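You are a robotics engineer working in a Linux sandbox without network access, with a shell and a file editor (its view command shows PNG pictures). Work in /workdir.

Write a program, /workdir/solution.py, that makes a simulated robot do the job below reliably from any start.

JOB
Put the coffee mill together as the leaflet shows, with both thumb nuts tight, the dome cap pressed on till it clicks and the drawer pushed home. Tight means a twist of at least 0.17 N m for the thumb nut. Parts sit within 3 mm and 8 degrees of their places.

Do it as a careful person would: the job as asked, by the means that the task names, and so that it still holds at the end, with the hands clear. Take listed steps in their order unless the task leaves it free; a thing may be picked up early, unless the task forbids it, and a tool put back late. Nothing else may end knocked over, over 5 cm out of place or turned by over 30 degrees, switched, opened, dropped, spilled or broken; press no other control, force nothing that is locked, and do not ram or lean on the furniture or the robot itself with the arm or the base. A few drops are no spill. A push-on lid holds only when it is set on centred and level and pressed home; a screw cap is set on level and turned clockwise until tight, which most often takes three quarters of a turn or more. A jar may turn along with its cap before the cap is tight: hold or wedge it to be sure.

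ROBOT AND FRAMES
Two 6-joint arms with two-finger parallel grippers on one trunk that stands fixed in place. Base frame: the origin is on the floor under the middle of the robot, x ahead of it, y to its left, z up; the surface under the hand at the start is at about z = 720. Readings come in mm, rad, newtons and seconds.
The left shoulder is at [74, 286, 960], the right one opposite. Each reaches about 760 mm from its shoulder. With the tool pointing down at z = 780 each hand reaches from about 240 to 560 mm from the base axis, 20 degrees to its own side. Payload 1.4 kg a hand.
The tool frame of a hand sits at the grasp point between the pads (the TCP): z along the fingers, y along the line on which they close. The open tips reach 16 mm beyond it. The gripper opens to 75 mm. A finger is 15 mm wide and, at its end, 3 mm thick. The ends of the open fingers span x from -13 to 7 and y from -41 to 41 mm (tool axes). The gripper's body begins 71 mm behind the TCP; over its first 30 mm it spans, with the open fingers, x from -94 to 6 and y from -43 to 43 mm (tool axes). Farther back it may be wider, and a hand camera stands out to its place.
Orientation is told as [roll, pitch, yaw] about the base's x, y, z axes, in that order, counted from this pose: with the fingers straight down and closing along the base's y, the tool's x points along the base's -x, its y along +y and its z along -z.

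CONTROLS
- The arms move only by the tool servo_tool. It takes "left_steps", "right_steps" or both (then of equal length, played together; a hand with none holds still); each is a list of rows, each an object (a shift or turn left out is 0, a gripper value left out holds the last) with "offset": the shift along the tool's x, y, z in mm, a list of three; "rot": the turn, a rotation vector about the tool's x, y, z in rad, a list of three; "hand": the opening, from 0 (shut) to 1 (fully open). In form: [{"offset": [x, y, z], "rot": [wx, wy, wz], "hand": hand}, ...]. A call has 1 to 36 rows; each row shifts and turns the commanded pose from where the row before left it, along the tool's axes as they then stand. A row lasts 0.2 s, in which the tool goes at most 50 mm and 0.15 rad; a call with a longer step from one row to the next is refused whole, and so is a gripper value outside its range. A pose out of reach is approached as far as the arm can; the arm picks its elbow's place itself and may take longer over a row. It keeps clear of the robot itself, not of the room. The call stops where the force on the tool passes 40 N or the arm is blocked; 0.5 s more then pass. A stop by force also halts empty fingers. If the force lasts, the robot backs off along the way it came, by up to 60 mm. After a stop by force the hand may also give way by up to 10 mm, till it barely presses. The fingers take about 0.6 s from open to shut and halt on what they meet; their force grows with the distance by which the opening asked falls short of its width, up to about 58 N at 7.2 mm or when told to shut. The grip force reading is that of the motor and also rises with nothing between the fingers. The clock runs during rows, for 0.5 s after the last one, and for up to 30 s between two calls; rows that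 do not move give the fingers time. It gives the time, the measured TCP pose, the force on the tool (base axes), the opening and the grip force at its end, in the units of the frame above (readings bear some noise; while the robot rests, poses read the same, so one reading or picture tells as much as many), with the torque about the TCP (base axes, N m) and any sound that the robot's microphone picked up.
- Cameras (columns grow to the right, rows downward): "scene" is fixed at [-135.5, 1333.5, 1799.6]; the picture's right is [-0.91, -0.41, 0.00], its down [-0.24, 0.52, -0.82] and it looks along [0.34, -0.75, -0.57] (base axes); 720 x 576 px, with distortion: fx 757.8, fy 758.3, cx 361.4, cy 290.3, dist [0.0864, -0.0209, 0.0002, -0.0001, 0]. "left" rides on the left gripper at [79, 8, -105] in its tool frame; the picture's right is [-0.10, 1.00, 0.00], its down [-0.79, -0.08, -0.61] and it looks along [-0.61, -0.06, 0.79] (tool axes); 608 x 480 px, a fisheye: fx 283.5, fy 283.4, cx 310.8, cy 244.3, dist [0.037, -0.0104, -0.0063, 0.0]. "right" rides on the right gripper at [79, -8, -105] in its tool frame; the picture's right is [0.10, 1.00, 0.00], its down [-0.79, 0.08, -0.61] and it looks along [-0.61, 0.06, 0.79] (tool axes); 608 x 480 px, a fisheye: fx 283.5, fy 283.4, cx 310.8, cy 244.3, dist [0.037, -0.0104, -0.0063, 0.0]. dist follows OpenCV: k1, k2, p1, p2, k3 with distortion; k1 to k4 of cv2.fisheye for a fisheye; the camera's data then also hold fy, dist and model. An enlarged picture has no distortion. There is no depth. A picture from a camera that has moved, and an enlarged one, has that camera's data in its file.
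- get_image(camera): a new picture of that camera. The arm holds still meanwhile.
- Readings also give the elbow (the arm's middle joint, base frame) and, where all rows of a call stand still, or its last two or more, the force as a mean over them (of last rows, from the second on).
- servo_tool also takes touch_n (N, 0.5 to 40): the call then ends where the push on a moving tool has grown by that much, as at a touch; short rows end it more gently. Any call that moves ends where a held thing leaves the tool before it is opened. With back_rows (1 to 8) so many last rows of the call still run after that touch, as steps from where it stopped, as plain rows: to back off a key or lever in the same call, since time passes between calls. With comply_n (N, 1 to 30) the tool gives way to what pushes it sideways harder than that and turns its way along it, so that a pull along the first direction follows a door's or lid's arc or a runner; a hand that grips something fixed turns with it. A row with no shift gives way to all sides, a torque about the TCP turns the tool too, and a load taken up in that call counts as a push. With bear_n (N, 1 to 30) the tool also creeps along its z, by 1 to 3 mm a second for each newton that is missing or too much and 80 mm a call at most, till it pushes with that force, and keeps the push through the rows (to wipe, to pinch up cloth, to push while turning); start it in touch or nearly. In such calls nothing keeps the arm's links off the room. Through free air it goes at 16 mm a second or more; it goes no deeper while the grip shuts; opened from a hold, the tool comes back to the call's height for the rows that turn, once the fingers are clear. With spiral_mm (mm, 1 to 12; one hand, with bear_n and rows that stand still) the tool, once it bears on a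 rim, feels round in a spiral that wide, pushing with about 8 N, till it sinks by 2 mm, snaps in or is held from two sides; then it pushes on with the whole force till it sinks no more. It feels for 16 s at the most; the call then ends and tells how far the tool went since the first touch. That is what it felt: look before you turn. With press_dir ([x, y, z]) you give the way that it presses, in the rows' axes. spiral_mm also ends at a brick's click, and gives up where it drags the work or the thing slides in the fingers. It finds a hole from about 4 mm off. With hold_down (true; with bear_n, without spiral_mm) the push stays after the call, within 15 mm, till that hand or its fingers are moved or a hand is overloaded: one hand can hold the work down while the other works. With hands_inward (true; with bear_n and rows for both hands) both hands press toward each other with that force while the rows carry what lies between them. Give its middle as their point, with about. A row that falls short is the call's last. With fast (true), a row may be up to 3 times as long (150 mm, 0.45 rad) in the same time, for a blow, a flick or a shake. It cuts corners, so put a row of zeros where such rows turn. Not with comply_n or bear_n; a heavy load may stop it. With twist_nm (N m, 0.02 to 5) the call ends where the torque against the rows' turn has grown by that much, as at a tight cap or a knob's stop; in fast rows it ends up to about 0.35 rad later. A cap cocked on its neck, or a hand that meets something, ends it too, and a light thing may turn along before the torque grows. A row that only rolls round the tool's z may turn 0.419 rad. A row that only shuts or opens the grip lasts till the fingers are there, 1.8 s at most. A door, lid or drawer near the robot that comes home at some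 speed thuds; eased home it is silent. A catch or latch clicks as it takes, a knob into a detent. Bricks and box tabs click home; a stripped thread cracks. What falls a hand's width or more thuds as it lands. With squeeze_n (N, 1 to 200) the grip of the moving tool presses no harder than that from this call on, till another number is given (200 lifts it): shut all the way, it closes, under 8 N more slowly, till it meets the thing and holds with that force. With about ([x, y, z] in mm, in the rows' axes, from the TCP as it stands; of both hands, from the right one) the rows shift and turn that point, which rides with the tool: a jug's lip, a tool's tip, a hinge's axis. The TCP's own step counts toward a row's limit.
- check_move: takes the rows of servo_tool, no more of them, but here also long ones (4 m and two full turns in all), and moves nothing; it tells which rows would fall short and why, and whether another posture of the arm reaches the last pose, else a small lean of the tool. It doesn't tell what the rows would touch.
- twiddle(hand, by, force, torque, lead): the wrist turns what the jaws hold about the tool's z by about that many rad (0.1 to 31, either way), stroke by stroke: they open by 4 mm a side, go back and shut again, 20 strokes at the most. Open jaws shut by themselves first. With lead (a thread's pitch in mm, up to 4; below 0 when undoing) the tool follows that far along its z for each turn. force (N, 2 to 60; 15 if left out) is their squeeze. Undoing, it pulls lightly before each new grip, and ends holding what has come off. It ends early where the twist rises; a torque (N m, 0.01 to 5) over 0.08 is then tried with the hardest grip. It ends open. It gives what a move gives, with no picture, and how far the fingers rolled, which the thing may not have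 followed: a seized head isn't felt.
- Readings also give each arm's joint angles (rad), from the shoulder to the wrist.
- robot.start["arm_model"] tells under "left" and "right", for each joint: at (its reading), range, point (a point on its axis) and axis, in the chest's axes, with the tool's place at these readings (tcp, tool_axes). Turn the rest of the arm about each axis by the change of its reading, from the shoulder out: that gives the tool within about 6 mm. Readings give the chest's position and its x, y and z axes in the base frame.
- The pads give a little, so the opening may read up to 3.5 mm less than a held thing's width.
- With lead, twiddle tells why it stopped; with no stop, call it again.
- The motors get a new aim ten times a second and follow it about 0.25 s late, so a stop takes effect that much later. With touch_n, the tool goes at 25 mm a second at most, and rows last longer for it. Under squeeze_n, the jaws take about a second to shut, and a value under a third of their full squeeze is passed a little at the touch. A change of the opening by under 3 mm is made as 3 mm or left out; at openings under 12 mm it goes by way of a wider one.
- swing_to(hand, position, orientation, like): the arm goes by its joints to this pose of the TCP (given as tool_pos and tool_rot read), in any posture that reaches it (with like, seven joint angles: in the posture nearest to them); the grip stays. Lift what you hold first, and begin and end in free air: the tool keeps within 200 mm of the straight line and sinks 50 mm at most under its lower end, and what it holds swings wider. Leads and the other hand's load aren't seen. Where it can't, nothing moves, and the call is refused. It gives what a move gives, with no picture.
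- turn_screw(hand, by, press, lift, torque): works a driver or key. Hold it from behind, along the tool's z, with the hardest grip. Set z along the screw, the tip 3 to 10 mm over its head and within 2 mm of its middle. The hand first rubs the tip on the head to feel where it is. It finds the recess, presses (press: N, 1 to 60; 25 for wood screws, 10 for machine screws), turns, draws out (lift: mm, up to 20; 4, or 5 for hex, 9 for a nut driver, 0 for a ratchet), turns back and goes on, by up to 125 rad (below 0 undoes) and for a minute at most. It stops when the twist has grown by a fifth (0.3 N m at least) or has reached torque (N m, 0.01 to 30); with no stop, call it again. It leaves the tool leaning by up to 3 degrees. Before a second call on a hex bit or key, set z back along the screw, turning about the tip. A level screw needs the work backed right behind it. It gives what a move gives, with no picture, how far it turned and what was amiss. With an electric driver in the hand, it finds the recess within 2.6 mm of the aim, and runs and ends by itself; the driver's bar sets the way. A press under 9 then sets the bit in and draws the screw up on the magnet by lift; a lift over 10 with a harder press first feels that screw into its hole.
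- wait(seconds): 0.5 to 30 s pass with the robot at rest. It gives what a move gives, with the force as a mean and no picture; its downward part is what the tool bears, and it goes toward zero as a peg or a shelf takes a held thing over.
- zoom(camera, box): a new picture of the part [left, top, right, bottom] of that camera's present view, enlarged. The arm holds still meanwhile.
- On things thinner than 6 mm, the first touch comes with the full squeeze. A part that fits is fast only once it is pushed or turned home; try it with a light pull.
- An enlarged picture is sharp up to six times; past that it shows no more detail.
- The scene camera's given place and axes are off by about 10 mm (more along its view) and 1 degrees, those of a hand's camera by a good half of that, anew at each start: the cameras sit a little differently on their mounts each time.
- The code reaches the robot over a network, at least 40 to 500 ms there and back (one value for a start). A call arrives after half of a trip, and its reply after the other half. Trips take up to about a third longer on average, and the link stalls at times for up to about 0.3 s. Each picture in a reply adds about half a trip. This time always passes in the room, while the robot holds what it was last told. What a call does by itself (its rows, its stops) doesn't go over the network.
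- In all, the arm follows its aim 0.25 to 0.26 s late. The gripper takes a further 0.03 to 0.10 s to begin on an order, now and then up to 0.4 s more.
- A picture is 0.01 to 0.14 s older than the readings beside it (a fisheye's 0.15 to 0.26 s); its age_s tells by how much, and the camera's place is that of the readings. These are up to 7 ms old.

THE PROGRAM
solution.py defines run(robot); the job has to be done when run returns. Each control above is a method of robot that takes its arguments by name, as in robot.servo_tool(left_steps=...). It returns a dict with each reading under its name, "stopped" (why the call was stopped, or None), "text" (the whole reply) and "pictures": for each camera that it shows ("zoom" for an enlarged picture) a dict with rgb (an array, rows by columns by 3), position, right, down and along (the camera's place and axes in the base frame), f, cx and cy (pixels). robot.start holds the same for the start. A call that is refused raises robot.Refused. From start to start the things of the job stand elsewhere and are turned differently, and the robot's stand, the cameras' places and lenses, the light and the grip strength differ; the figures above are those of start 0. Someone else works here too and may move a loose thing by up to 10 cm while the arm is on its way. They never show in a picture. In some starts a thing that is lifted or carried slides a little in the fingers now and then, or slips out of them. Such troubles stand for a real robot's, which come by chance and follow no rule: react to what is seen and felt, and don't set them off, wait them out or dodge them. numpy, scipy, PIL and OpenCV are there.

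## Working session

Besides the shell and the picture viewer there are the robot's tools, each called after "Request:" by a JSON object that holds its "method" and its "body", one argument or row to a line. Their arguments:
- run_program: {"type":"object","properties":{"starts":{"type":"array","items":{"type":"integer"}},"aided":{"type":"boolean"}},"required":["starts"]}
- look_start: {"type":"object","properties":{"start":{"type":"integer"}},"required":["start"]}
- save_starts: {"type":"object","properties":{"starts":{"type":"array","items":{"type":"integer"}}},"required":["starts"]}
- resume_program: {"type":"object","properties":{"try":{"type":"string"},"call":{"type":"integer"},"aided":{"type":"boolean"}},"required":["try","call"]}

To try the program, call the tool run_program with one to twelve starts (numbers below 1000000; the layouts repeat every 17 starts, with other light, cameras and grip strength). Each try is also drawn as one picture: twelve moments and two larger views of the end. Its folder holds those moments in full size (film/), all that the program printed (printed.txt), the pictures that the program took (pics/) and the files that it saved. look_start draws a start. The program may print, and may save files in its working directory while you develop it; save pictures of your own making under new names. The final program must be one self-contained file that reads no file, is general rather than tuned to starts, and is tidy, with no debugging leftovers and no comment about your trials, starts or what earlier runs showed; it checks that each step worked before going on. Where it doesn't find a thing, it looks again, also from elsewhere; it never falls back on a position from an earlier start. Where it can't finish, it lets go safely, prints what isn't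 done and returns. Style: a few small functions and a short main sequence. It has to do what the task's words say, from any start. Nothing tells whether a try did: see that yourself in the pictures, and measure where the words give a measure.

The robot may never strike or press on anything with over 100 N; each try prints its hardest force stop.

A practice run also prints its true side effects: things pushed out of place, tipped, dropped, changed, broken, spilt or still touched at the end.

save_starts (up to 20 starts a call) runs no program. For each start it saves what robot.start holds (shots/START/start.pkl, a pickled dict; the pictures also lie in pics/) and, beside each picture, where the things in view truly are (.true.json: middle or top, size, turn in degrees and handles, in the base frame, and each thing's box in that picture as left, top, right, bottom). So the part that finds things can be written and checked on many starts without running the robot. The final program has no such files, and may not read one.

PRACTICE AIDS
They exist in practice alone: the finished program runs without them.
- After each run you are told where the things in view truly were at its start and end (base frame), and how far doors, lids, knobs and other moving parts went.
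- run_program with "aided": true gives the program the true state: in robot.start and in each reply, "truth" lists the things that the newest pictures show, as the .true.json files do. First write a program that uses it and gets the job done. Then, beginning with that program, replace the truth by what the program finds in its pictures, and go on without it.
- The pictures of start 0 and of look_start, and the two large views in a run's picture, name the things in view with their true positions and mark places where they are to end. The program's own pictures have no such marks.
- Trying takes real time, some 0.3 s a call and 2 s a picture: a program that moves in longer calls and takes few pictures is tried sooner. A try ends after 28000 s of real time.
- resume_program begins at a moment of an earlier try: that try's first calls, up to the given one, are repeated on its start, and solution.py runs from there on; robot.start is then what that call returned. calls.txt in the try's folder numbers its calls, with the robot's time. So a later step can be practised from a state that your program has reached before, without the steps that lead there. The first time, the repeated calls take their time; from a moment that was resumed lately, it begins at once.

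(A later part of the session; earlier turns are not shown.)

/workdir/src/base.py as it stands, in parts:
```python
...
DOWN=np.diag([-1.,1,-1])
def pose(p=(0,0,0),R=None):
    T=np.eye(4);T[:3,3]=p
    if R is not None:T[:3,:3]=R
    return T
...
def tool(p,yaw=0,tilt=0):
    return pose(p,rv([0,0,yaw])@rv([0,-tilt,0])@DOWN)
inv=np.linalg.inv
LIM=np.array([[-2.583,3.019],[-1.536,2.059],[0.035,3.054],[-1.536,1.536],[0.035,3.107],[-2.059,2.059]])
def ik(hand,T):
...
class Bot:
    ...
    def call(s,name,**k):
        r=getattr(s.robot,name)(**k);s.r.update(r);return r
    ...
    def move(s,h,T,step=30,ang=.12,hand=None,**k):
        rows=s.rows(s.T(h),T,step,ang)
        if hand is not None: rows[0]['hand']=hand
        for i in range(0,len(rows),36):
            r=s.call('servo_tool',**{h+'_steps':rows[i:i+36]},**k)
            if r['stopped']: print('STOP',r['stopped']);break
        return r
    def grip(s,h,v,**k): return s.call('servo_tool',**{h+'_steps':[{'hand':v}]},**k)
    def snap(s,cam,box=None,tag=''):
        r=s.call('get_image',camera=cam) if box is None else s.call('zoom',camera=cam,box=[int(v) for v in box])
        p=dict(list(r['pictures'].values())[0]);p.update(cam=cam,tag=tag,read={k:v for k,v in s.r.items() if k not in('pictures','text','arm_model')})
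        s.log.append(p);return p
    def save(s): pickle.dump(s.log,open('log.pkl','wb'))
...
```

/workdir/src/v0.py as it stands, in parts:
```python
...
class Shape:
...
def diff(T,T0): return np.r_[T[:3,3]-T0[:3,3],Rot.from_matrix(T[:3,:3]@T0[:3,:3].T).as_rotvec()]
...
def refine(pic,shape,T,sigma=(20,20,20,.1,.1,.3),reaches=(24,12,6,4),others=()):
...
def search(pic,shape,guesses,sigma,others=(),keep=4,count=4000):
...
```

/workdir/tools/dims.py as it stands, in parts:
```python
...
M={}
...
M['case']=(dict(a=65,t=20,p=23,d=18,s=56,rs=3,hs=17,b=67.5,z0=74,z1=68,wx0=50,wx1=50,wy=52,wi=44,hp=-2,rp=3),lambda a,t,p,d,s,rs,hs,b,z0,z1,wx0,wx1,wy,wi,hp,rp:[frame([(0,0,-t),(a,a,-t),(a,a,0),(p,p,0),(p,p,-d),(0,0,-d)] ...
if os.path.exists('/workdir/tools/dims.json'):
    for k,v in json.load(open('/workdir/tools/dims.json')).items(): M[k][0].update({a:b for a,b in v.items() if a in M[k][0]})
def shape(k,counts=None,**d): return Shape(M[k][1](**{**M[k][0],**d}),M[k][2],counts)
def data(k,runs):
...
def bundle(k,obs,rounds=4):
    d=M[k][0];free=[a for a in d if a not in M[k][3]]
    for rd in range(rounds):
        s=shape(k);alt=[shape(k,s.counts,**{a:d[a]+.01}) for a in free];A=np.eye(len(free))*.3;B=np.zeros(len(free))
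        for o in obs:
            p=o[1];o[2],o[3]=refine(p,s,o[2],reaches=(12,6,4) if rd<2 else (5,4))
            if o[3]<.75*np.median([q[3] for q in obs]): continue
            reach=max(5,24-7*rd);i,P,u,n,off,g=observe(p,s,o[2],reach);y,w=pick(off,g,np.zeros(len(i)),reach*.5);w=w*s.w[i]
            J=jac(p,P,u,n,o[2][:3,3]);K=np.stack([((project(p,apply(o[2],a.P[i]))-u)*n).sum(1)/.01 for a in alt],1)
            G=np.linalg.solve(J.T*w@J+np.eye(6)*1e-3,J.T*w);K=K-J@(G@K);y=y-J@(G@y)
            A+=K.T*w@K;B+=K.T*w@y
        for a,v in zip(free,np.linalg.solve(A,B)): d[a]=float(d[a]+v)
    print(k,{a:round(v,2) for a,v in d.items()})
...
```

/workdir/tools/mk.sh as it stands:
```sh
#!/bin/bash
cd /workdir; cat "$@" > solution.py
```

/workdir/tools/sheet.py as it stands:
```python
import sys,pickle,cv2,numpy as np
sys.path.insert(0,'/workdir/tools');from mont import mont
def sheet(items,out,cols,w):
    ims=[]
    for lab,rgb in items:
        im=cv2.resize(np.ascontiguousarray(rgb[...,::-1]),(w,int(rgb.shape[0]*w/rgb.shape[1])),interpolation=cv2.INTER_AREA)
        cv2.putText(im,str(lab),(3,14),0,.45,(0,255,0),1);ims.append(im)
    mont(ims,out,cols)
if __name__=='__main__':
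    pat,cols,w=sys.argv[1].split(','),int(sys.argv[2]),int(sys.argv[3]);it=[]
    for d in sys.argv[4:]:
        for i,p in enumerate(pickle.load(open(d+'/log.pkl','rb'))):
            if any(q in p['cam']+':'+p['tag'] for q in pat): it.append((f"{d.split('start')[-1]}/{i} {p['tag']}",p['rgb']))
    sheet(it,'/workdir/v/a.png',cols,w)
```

View /workdir/v/a.png

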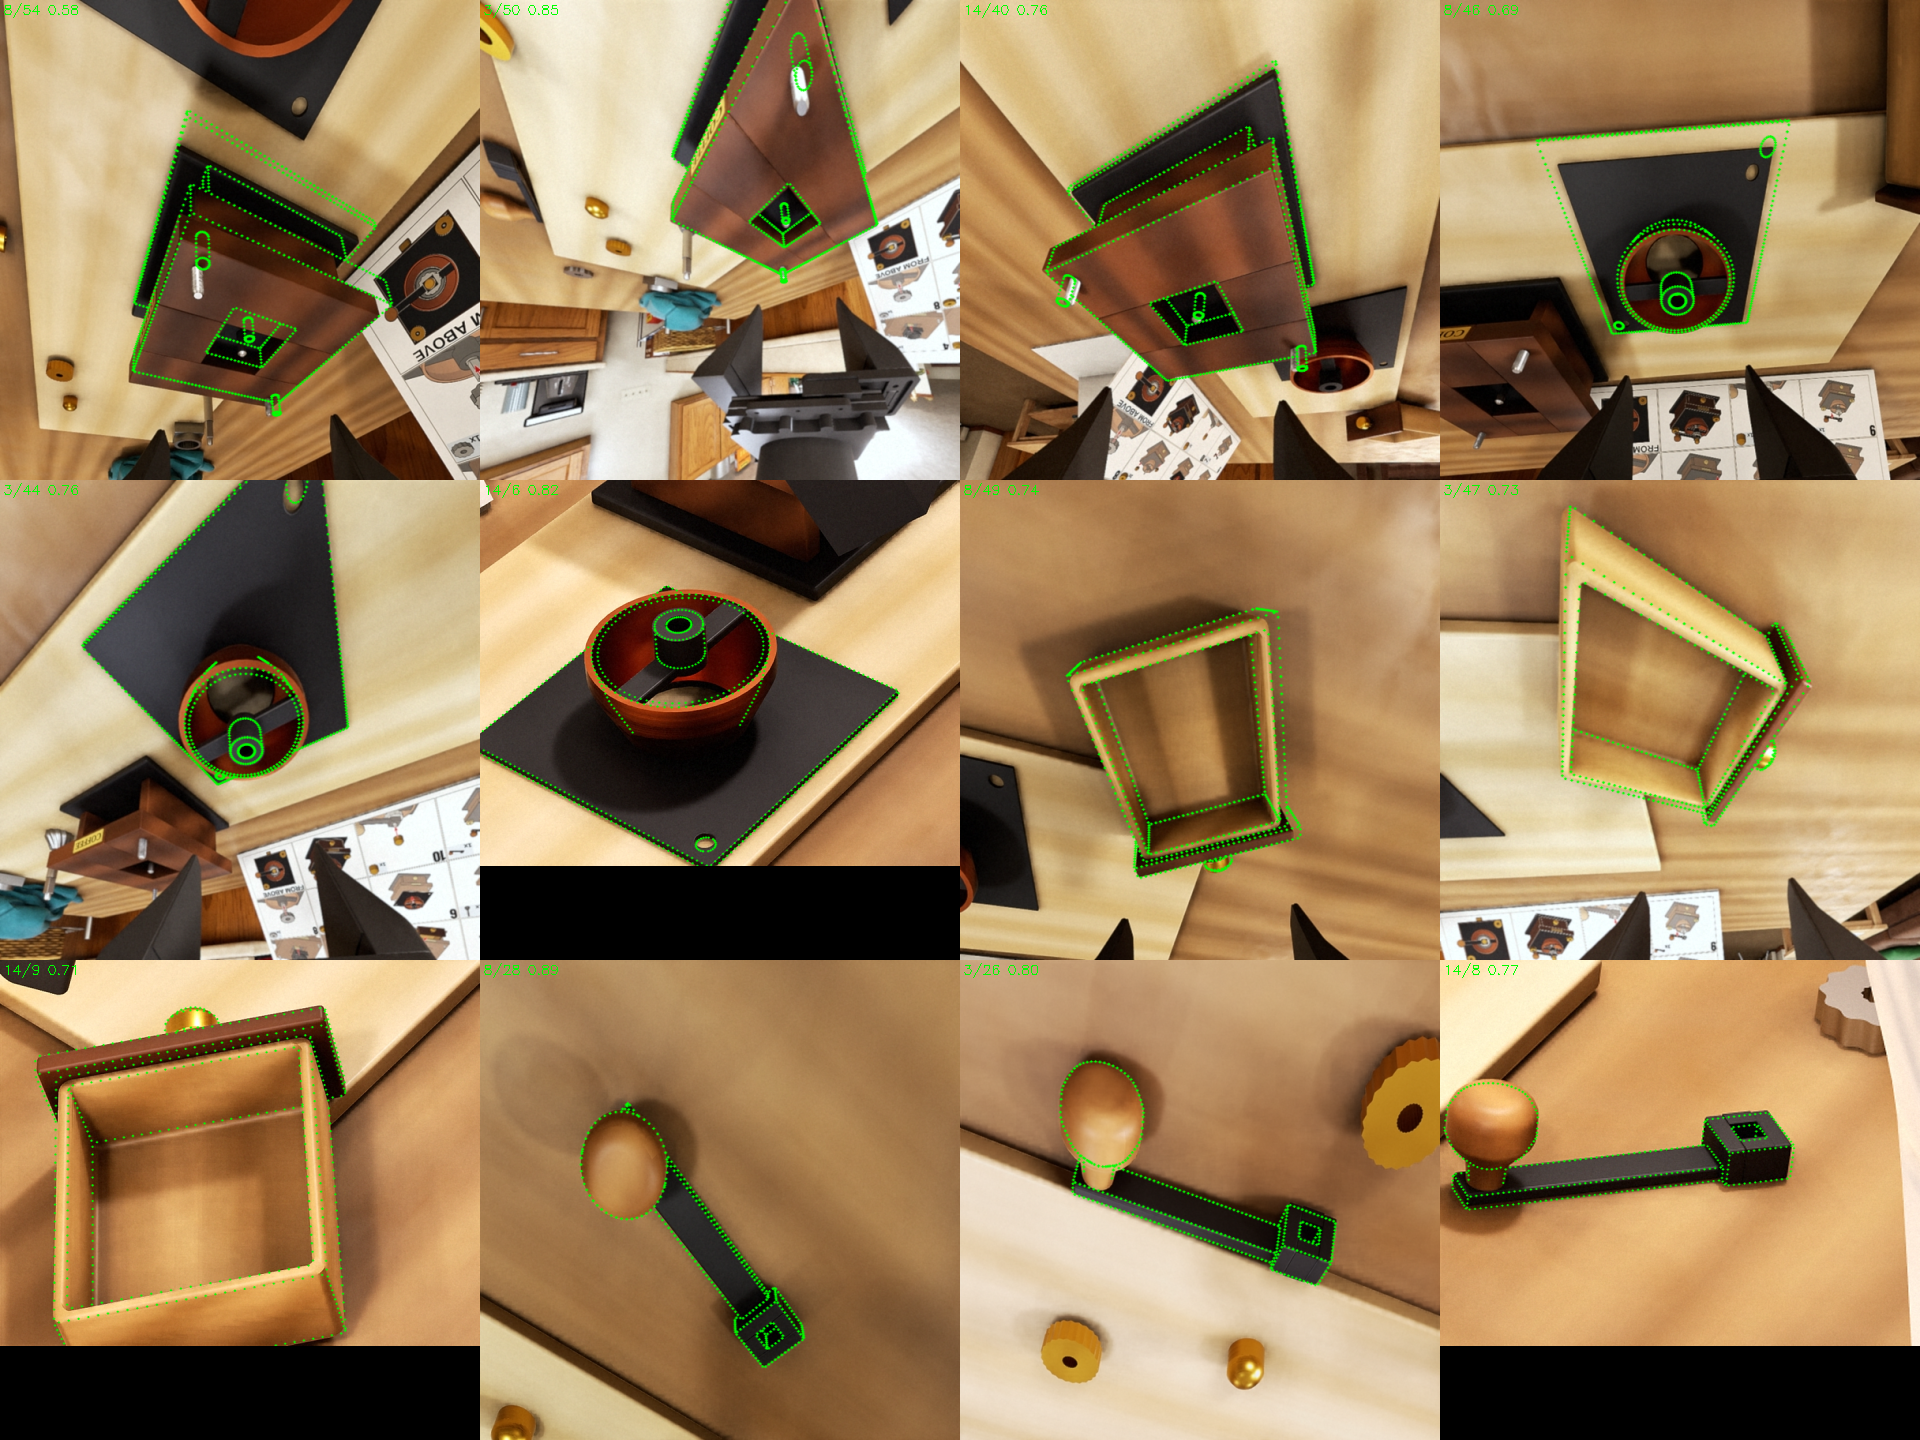

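```bash
cd /workdir; python3 - <<'E'
import json
d=json.load(open('tools/dims.json'));d['case'].update(s=54,rs=3,hs=18,z1=66,t=18);d['hopper'].update(ri=34.3,r1=34,h1=28,r0=22)
d['crank']={}
json.dump(d,open('tools/dims.json','w'))
s=open('tools/dims.py').read()
s=s.replace("def shape(k,counts=None,**d): return Shape(M[k][1](**{**M[k][0],**d}),M[k][2],counts)","def shape(k,counts=None,/,**d): return Shape(M[k][1](**{**M[k][0],**d}),M[k][2],counts)").replace("reach=max(5,24-7*rd)","reach=max(4,9-2*rd)")
open('tools/dims.py','w').write(s)
E
export OMP_NUM_THREADS=1; python3 tools/dims.py 6 case hopper drawer crank; cp v/a.png v/b.png;  python3 tools/dims.py 6 bush nut collar cap burr spindle >/dev/null; python3 tools/dims.py 6 bush nut collar cap burr spindle
```

```text
case {'a': 67.56, 't': 17.41, 'p': 23.06, 'd': 16.8, 's': 54.14, 'rs': 2.87, 'hs': 16.4, 'b': 67.5, 'z0': 72.46, 'z1': 67.0, 'wx0': 52.12, 'wx1': 53.29, 'wy': 54.12, 'wi': 43.72, 'hp': 0.91, 'rp': 2.97}
 size [135.1 135.1  88.9] [135.0, 135.0, 91.0]  scores 0.57 0.86 0.86 0.87 0.89 0.89 0.85 0.63 0.84 0.86 0.88 0.89 0.90 0.88 0.09 0.90 0.86 0.89 0.87 0.90 0.85 0.78 0.84 0.89 0.88 0.82 0.88 0.87
hopper {'a': 65, 't': 2.07, 'r0': 19.62, 'r1': 31.39, 'h1': 22.72, 'r': 36.78, 'h': 39.71, 'ri': 36.78, 'rh': 11.01, 'rhi': 5.58, 'hh': 52.78, 'hb': 33.89, 'w': 6.0, 's': 54.01, 'rs': 3.78}
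 size [130.  130.   52.8] [130.0, 130.0, 53.0]  scores 0.86 0.88 0.93 0.85 0.90 0.95 0.18 0.89 0.89 0.95 0.83 0.89
drawer {'w': 42.06, 'l': 92.15, 'h': 36.63, 't': 3.47, 'W': 48, 'T': 6.84, 'H': 43.21, 'z0': 0.21, 'rk': 8.75, 'k0': 7.2, 'k1': 20.27, 'zk': 23.98}
 size [119.3  96.   43.2] [96.0, 118.0, 44.0]  scores 0.77 0.73 0.79 0.76 0.79 0.76 0.47 0.84 0.84 0.75 0.85 0.81
crank {'a': 8.6, 'ai': 3.88, 'h': 10.52, 'w': 5.55, 't': 3.89, 'l': 77.7, 'k': 71.07, 'r': 11.63, 'h1': 17.91, 'h2': 25.98, 'hk': 31, 'rn': 5.64, 'hn': 10.61}
 size [91.4 23.5 31. ] [94.0, 24.0, 31.0]  scores 0.66 0.61 0.73 0.77 0.82 0.82 0.69 0.78 0.77 0.71 0.79 0.87
bush {'r': 8, 'ri': 3.62, 'h': 10.11}
 size [16.  16.  10.1] [16.0, 16.0, 10.0]  scores 0.97 0.93 0.92 0.94 0.93 0.89 0.24 0.95 0.94 0.95 0.93 0.97
nut {'r': 12.86, 'ri': 3.38, 'h': 14, 'b': 3.67}
 size [25.8 25.8 14. ] [25.0, 25.0, 14.0]  scores 0.27 0.84 0.75 0.65 0.75 0.65 0.83 0.83 0.73 0.72 0.74 0.70 0.18 0.80 0.72 0.67 0.77 0.67 0.73 0.75 0.77 0.67 0.74 0.66
collar {'r': 16, 'ri': 4.99, 'h': 9.0, 'd': 0.05}
 size [33.7 33.7  9. ] [34.0, 34.0, 9.0]  scores 0.71 0.76 0.77 0.37 0.79 0.78 0.09 0.79 0.78 0.70 0.80 0.79
cap {'r': 8, 'h1': 11.08, 'r2': 6.66, 'h2': 13.5, 'r3': 4.96, 'h': 16.45}
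 size [16.  16.  16.5] [16.0, 16.0, 17.0]  scores 0.35 0.73 0.69 0.76 0.78 0.66 0.60 0.76 0.65 0.77 0.77 0.69
burr {'a': 22, 'h1': 17.69, 'r': 21.15, 'ri': 16.51, 'h': 28.18}
 size [44.  44.  28.2] [44.0, 44.0, 28.0]  scores 0.65 0.90 0.87 0.89 0.88 0.89 0.15 0.84 0.88 0.77 0.87 0.82
spindle {'r0': 14.3, 'h0': 6.66, 'r1': 6.48, 'h1': 24.11, 'r': 4.79, 'h2': 62.26, 'a': 3.21, 'h3': 81.63, 'rp': 2.91, 'h': 90}
 size [28.7 28.7 90. ] [30.0, 30.0, 90.0]  scores 0.55 0.64 0.66 0.87 0.82 0.82 0.06 0.82 0.78 0.80 0.86 0.81
```

View /workdir/v/b.png

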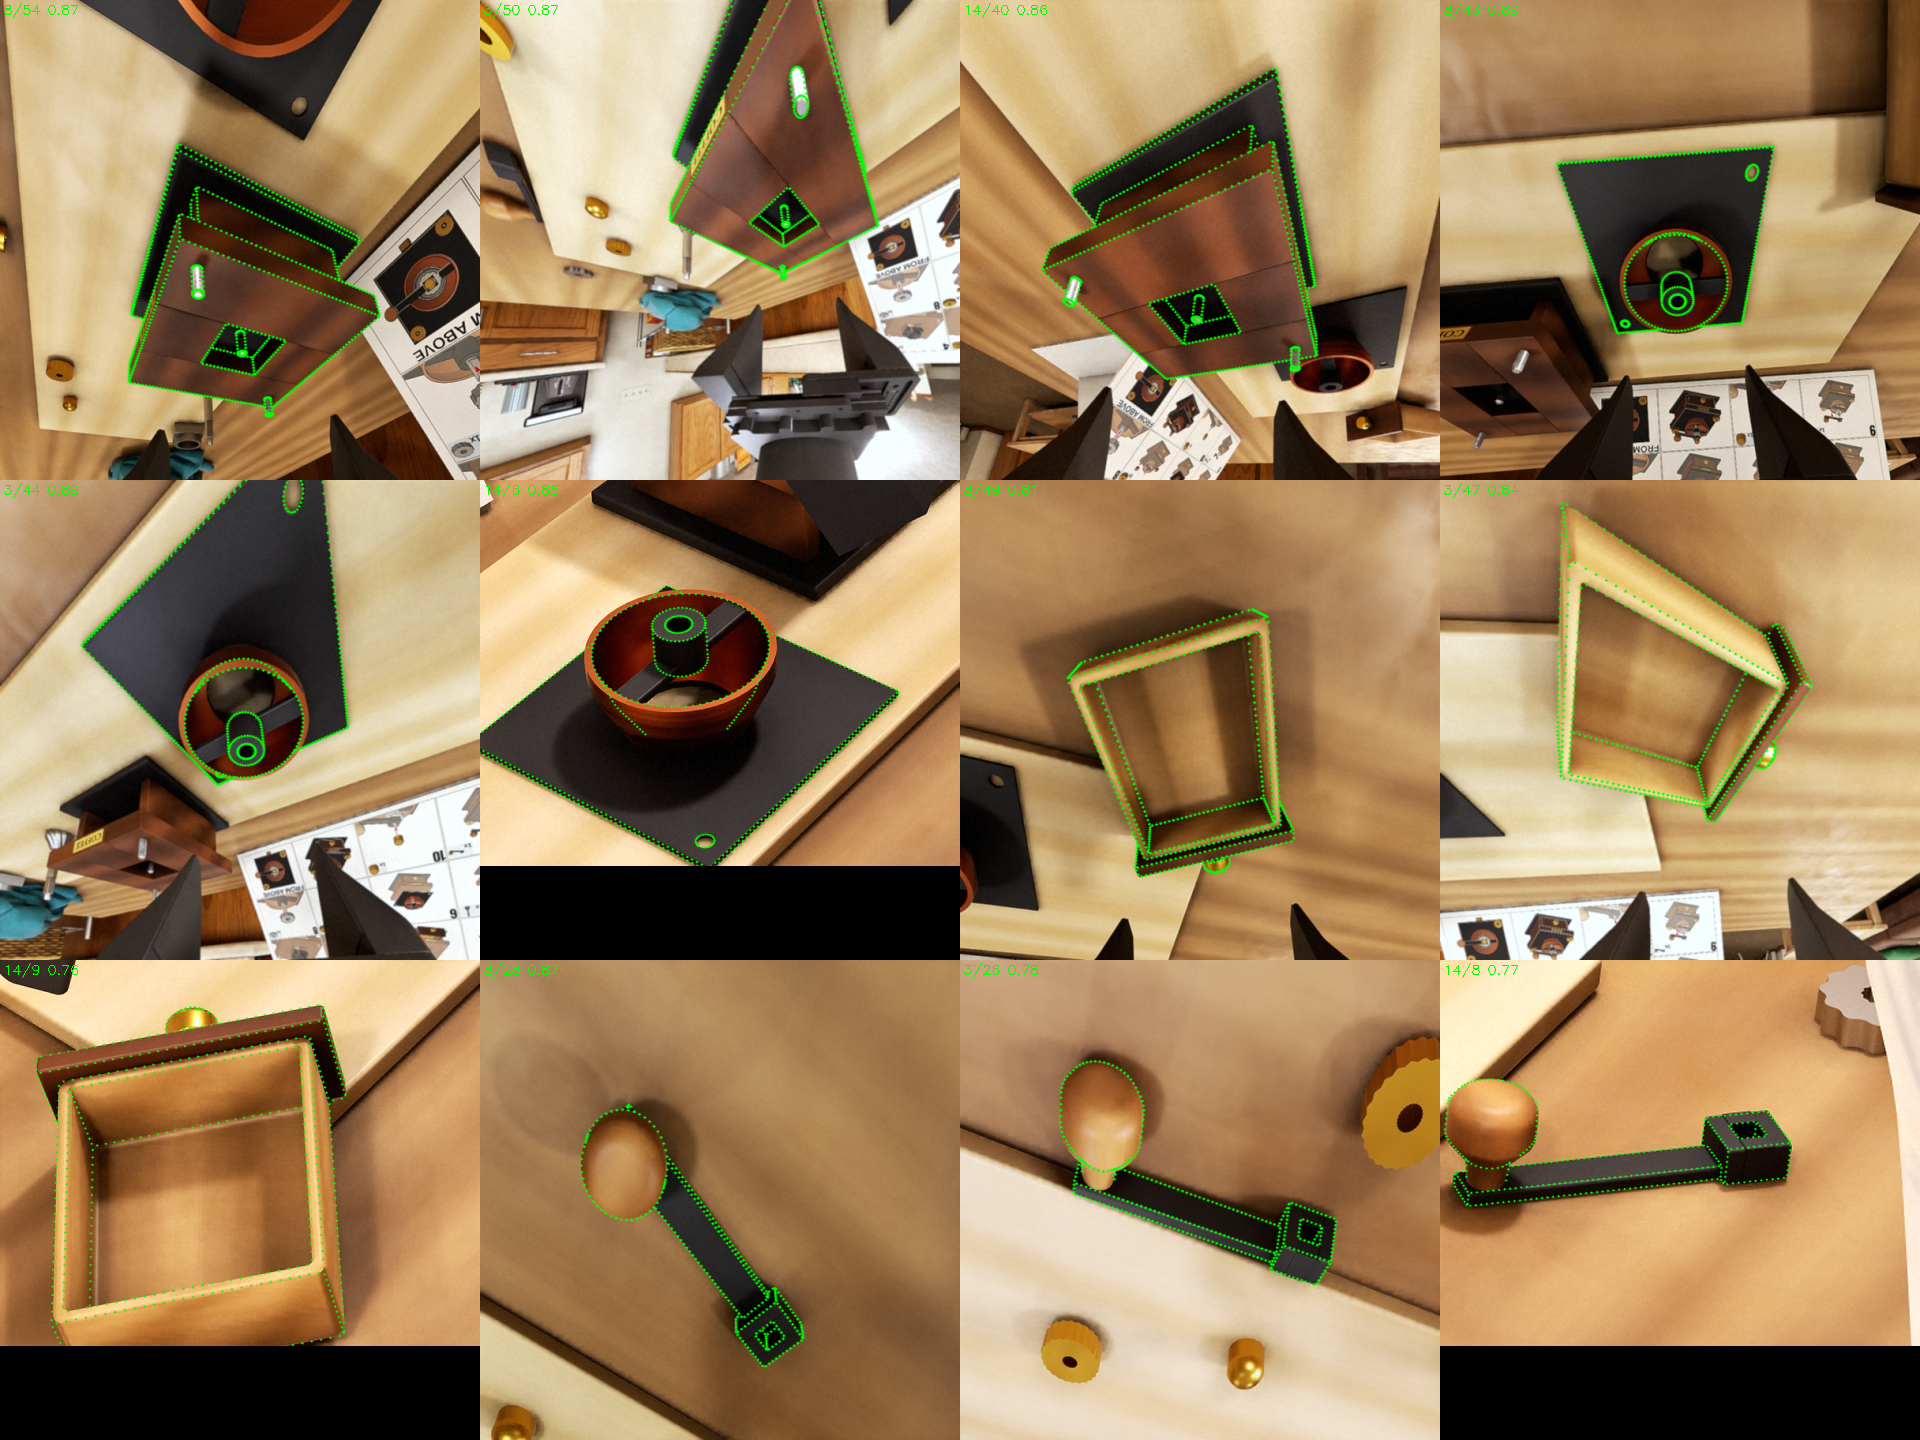

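View /workdir/v/a.png

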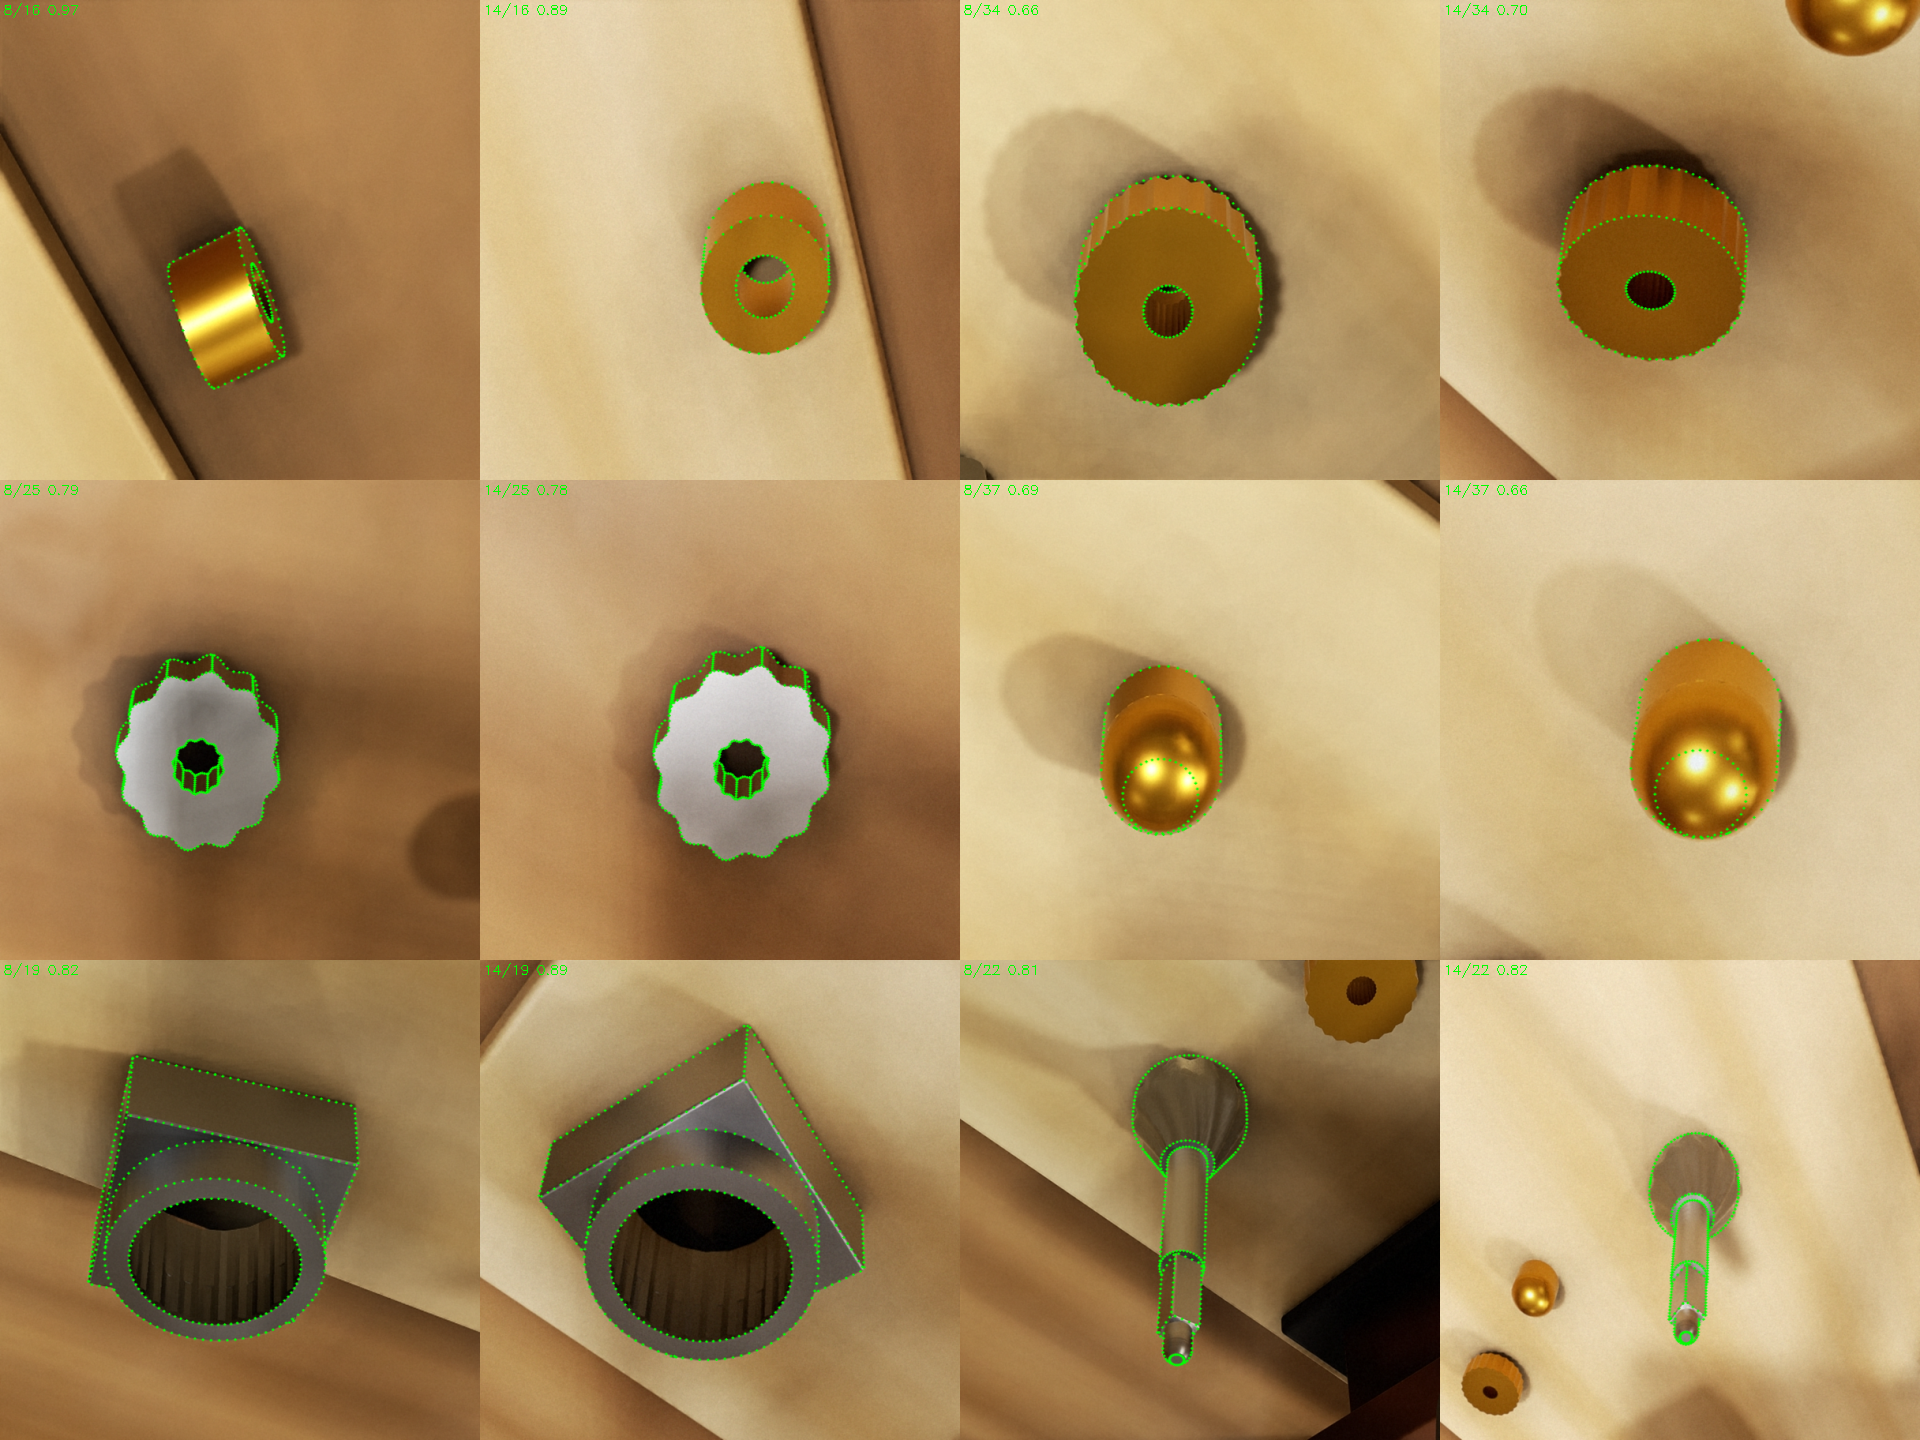

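```bash
cd /workdir
cat > /tmp/t.py <<'E'
exec(open('/workdir/tools/dims.py').read().split("if __name__")[0])
np.set_printoptions(precision=1,suppress=True,linewidth=150)
logs={}
for lab,T,sc,t in pickle.load(open('/tmp/obs_case.pkl','rb')):
    s,j=lab.split('/')
    if s not in logs: logs[s]=pickle.load(open(f'/workdir/runs/005_start{s}/log.pkl','rb'))
    p=logs[s][int(j)]
    if p['cam']=='scene' or sc<.7: continue
    h=p['cam'];r=p['read'];Tt=pose(r[h+'_tool_pos'],Rot.from_euler('xyz',r[h+'_tool_rot']).as_matrix()@DOWN)
    true=pose([*t['centre'][:2],805]);Ttrue=true@inv(T)@Tt
    d=diff(Ttrue,Tt);print(lab,h,round(sc,2),'tcp err',d[:3],'rot deg',np.degrees(d[3:]),'case app',T[:3,3]-true[:3,3],np.array(r[h+'_joint angles']).round(1))
E
python3 /tmp/t.py
```

```text
0/38 right 0.86 tcp err [-2.1  5.2  2.3] rot deg [ 1.4  0.1 -2.6] case app [ 3.  -7.8 -1.9] [ 0.5  0.8  0.   1.2  0.4  1.6 -0. ]
0/40 right 0.86 tcp err [-4.7  6.9  1.5] rot deg [ 0.   0.3 -2.9] case app [ 6.4 -7.3 -1.5] [ 0.5  0.9  0.   0.9  0.8  1.3 -0.4]
0/42 right 0.87 tcp err [1.3 3.6 2.9] rot deg [ 1.6 -0.7 -2.8] case app [-2.2 -7.8 -2.4] [0.6 0.9 0.  0.9 0.8 1.8 0.4]
0/50 left 0.89 tcp err [ -4.    6.9 -11. ] rot deg [ 3.6  0.  -3.1] case app [  4.2 -12.3  11.1] [0.6 0.9 0.  1.1 0.5 1.6 0. ]
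0/52 left 0.89 tcp err [-7.1  5.4 -9.4] rot deg [ 3.3  0.8 -3.5] case app [  8.7 -10.8   9.7] [0.6 1.  0.  0.8 0.8 1.8 0.4]
0/54 left 0.85 tcp err [-3.1  5.9 -9.6] rot deg [ 2.8 -0.6 -3.7] case app [  2.  -10.6   9.5] [ 0.6  1.   0.   0.7  0.9  1.3 -0.4]
14/38 right 0.84 tcp err [ 1.4  3.4 -5.6] rot deg [-2.9 -1.6  3.6] case app [-3.5  0.7  5.6] [ 0.6  1.1  0.   0.7  0.7  1.6 -0. ]
14/40 right 0.86 tcp err [-0.1  5.4 -5.8] rot deg [-2.3 -1.8  4. ] case app [-0.3 -4.   6.3] [ 0.5  1.   0.   0.8  0.8  1.3 -0.4]
14/42 right 0.88 tcp err [ 2.   1.4 -4.3] rot deg [-2.7 -0.4  4. ] case app [-2.3  0.4  4.3] [0.6 0.9 0.  0.8 0.9 1.8 0.4]
14/50 left 0.89 tcp err [4.7 2.  2.8] rot deg [ 2.2 -1.5 -1.8] case app [-7.1 -6.2 -2.1] [0.5 1.  0.  0.9 0.6 1.6 0. ]
14/52 left 0.9 tcp err [2.4 3.2 2.5] rot deg [ 1.9 -1.3 -2.1] case app [-4.6 -6.5 -2.5] [0.5 1.  0.  0.8 0.9 1.8 0.4]
14/54 left 0.88 tcp err [ 6.  -2.6  2.4] rot deg [ 1.7 -2.1 -2.1] case app [-9.6 -0.4 -2.1] [ 0.4  1.   0.   0.8  0.9  1.3 -0.4]
3/38 right 0.9 tcp err [-2.9  5.1  3.4] rot deg [-2.4 -1.8  1. ] case app [-0.  -1.3 -3.6] [0.5 1.  0.  0.8 0.6 1.6 0. ]
3/40 right 0.86 tcp err [-3.4  6.   1.4] rot deg [-2.3 -2.5  1.5] case app [-0.6 -2.5 -1.7] [ 0.4  1.   0.   0.7  0.9  1.3 -0.4]
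3/42 right 0.89 tcp err [-2.2  5.4  4.1] rot deg [-2.1 -1.5  1.4] case app [-0.9 -1.4 -4.6] [0.5 0.9 0.  0.8 0.9 1.8 0.4]
3/50 left 0.87 tcp err [-6.9  0.6  6. ] rot deg [ 0.8 -3.5 -2.7] case app [ 1.5 -2.4 -5.4] [0.5 1.1 0.  0.6 0.7 1.6 0. ]
3/52 left 0.9 tcp err [-7.3 -3.6  5.7] rot deg [ 1.  -2.4 -2.9] case app [ 2.9  4.  -7.5] [0.6 0.9 0.  0.8 0.8 1.8 0.4]
3/54 left 0.85 tcp err [-3.9 -2.   6.8] rot deg [ 0.7 -4.  -2.9] case app [-2.5  2.1 -8.4] [ 0.5  0.9  0.   0.9  0.8  1.3 -0.4]
8/38 right 0.84 tcp err [-2.2 -1.   0.9] rot deg [-0.1  1.4 -1.9] case app [ 4.5  0.8 -1.3] [ 0.4  0.9  0.   1.1  0.5  1.6 -0. ]
8/40 right 0.89 tcp err [-2.7  0.4  1.2] rot deg [-1.1  2.  -2. ] case app [ 6.6  1.5 -1.4] [ 0.4  1.   0.   0.7  0.9  1.3 -0.4]
8/42 right 0.88 tcp err [-1.  -0.5  2.2] rot deg [-0.4  0.7 -2. ] case app [ 2.2  0.8 -2.3] [0.5 1.  0.  0.7 0.9 1.8 0.4]
8/50 left 0.82 tcp err [-10.5  13.7  -6.4] rot deg [3.1 0.3 0.2] case app [ 10.8 -17.8   8.2] [0.6 1.  0.  0.7 0.7 1.6 0. ]
8/52 left 0.88 tcp err [-12.1   9.8  -3.7] rot deg [ 3.   0.4 -0.4] case app [ 12.9 -14.1   5.6] [0.7 1.  0.  0.8 0.9 1.8 0.4]
8/54 left 0.87 tcp err [-7.6 15.8 -4. ] rot deg [ 2.8  0.3 -0.3] case app [  8.6 -20.6   8. ] [ 0.5  0.9  0.   0.8  0.9  1.3 -0.4]
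```

```bash
cd /workdir; cat > src/x3.py <<'E'
def az(h,p): return np.arctan2(p[1]+(300 if h=='right' else -300),p[0]-60)
def run(robot):
    b=Bot(robot);rng=np.random.default_rng(1)
    case=[t for t in robot.start['truth'] if 'case' in t['name']][0]['centre']
    b.move('left',tool([330,520,1050],0.6,0.3));b.move('right',tool([330,-520,1050],-0.6,0.3))
    for h,s in(('right',-1),('left',1)):
        b.move(h,tool([430,s*200,900],0,0))
        for g in(0,.3,.6,1):
            b.grip(h,g);b.snap(h,[170,140,450,400],tag='finger')
            if g in(0,.3): b.snap(h,[260,170,360,270],tag='finger')
        n=0
        while n<22:
            p=[rng.uniform(300,600),case[1]+s*rng.uniform(0,330),rng.uniform(870,960) if n>5 else rng.uniform(950,1050)]
            T=tool(p,az(h,p)+rng.uniform(-1.1,1.1),rng.uniform(-.3,.75));q,d=ik(h,T)
            if d>505 or d<230 or (q<LIM[:,0]+.15).any() or (q>LIM[:,1]-.15).any(): continue
            cam=(T@[79,0,-105,1])[:3];v=np.array(case)-cam
            if v@T[:3,:3]@[-.61,0,.79]/np.linalg.norm(v)<.5: continue
            b.move(h,T);b.call('wait',seconds=.5);b.snap(h,tag='cal');n+=1
        b.move(h,tool([330,s*520,1050],0,0.3))
    for p in b.log:p['case']=case
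    b.save()
E
tools/mk.sh src/base.py src/x3.py
```

```text
(no output)
```

Request:
{"method": "run_program", "body": {
  "starts": [2,5,9],
  "aided": true
}}

```text
start 2: the program ran to its end; ended at 194 s after 158 calls; force stops 0; side effects: none; picture: runs/006_start2/film.png
truly, at the start (base frame, mm): brass bush middle [434.0, -24.0, 737.0], turned -85.0 degrees; ring burr middle [475.0, -334.0, 742.0], turned -175.0 degrees; burr spindle middle [531.0, -160.0, 777.0], turned -127.0 degrees; bean hopper middle [465.0, 198.0, 758.0], turned -90.0 degrees; notched collar middle [388.0, -323.0, 733.0], turned 50.0 degrees; mill crank middle [439.0, -195.0, 747.0], turned 64.0 degrees; grounds drawer middle [513.0, 393.0, 754.0], turned 160.0 degrees; thumb nut middle [379.0, -173.0, 729.0], turned 170.0 degrees; thumb nut middle [545.0, -99.0, 739.0], turned 42.0 degrees; dome cap middle [547.0, -214.0, 740.0], turned -117.0 degrees; coffee mill case middle [535.0, 35.0, 777.0], turned -90.0 degrees; mill board middle [500.0, 35.0, 726.0], turned -90.0 degrees; teal gym shorts middle [609.0, -474.0, 754.0], its own corners (two of the hem, then the upper outer ends) [[563.0, -464.0, 721.0], [572.0, -593.0, 721.0], [676.0, -593.0, 725.0], [702.0, -444.0, 722.0]], the middle of its top edge [629.0, -550.0, 721.0], 18% lying open
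truly, at the end (base frame, mm): brass bush middle [434.0, -24.0, 737.0], turned -85.0 degrees; ring burr middle [475.0, -334.0, 742.0], turned -175.0 degrees; burr spindle middle [531.0, -160.0, 777.0], turned -127.0 degrees; bean hopper middle [465.0, 198.0, 758.0], turned -90.0 degrees; notched collar middle [388.0, -323.0, 733.0], turned 50.0 degrees; mill crank middle [439.0, -195.0, 747.0], turned 64.0 degrees; grounds drawer middle [513.0, 393.0, 754.0], turned 160.0 degrees; thumb nut middle [379.0, -173.0, 729.0], turned 170.0 degrees; thumb nut middle [545.0, -99.0, 739.0], turned 42.0 degrees; dome cap middle [547.0, -214.0, 740.0], turned -117.0 degrees; teal gym shorts middle [609.0, -474.0, 754.0], its own corners (two of the hem, then the upper outer ends) [[563.0, -464.0, 721.0], [572.0, -593.0, 721.0], [676.0, -593.0, 725.0], [702.0, -444.0, 722.0]], the middle of its top edge [629.0, -550.0, 721.0], 18% lying open

start 5: the program ran to its end; ended at 224 s after 158 calls; force stops 0; side effects: none; picture: runs/006_start5/film.png
truly, at the start (base frame, mm): brass bush middle [389.0, -94.0, 725.0], turned -6.0 degrees; ring burr middle [646.0, -291.0, 746.0], turned -40.0 degrees; burr spindle middle [575.0, -205.0, 777.0], turned -174.0 degrees; bean hopper middle [515.0, 98.0, 758.0], turned -90.0 degrees; notched collar middle [484.0, -349.0, 736.0], turned -157.0 degrees; mill crank middle [468.0, -266.0, 747.0], turned -90.0 degrees; grounds drawer middle [513.0, 284.0, 754.0], turned -42.0 degrees; thumb nut middle [514.0, -168.0, 739.0], turned -40.0 degrees; thumb nut middle [405.0, -257.0, 727.0], turned -135.0 degrees; dome cap middle [404.0, -325.0, 728.0], turned -156.0 degrees; coffee mill case middle [585.0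, -65.0, 777.0], turned -90.0 degrees; mill board middle [550.0, -65.0, 726.0], turned -90.0 degrees
truly, at the end (base frame, mm): brass bush middle [389.0, -94.0, 725.0], turned -6.0 degrees; ring burr middle [646.0, -291.0, 746.0], turned -40.0 degrees; burr spindle middle [575.0, -205.0, 777.0], turned -174.0 degrees; bean hopper middle [515.0, 98.0, 758.0], turned -90.0 degrees; notched collar middle [484.0, -349.0, 736.0], turned -157.0 degrees; mill crank middle [468.0, -266.0, 747.0], turned -90.0 degrees; grounds drawer middle [513.0, 284.0, 754.0], turned -42.0 degrees; thumb nut middle [514.0, -168.0, 739.0], turned -40.0 degrees; thumb nut middle [405.0, -257.0, 727.0], turned -135.0 degrees; dome cap middle [404.0, -325.0, 728.0], turned -156.0 degrees; teal gym shorts middle [659.0, -574.0, 754.0], its own corners (two of the hem, then the upper outer ends) [[613.0, -564.0, 721.0], [622.0, -693.0, 721.0], [726.0, -693.0, 725.0], [752.0, -544.0, 722.0]], the middle of its top edge [679.0, -650.0, 721.0], 18% lying open

start 9: the program ran to its end; ended at 193 s after 158 calls; force stops 0; side effects: none; picture: runs/006_start9/film.png
truly, at the start (base frame, mm): brass bush middle [329.0, 23.0, 725.0], turned 71.0 degrees; ring burr middle [555.0, -381.0, 743.0], turned 12.0 degrees; burr spindle middle [472.0, -166.0, 777.0], turned -127.0 degrees; bean hopper middle [465.0, 148.0, 758.0], turned -90.0 degrees; notched collar middle [322.0, -435.0, 724.0], turned 46.0 degrees; mill crank middle [364.0, -248.0, 735.0], turned -93.0 degrees; grounds drawer middle [421.0, 371.0, 750.0], turned -140.0 degrees; thumb nut middle [419.0, -243.0, 739.0], turned 159.0 degrees; thumb nut middle [544.0, -176.0, 739.0], turned 89.0 degrees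; dome cap middle [472.0, -267.0, 740.0], turned -90.0 degrees; coffee mill case middle [535.0, -15.0, 777.0], turned -90.0 degrees; mill board middle [500.0, -15.0, 726.0], turned -90.0 degrees
truly, at the end (base frame, mm): brass bush middle [329.0, 23.0, 725.0], turned 71.0 degrees; ring burr middle [555.0, -381.0, 743.0], turned 12.0 degrees; burr spindle middle [472.0, -166.0, 777.0], turned -127.0 degrees; bean hopper middle [465.0, 148.0, 758.0], turned -90.0 degrees; notched collar middle [322.0, -435.0, 724.0], turned 46.0 degrees; mill crank middle [364.0, -248.0, 735.0], turned -93.0 degrees; grounds drawer middle [421.0, 371.0, 750.0], turned -140.0 degrees; thumb nut middle [419.0, -243.0, 739.0], turned 159.0 degrees; thumb nut middle [544.0, -176.0, 739.0], turned 89.0 degrees; dome cap middle [472.0, -267.0, 740.0], turned -90.0 degrees; teal gym shorts middle [609.0, -524.0, 754.0], its own corners (two of the hem, then the upper outer ends) [[563.0, -514.0, 721.0], [572.0, -643.0, 721.0], [676.0, -643.0, 725.0], [702.0, -494.0, 722.0]], the middle of its top edge [629.0, -600.0, 721.0], 18% lying open
```

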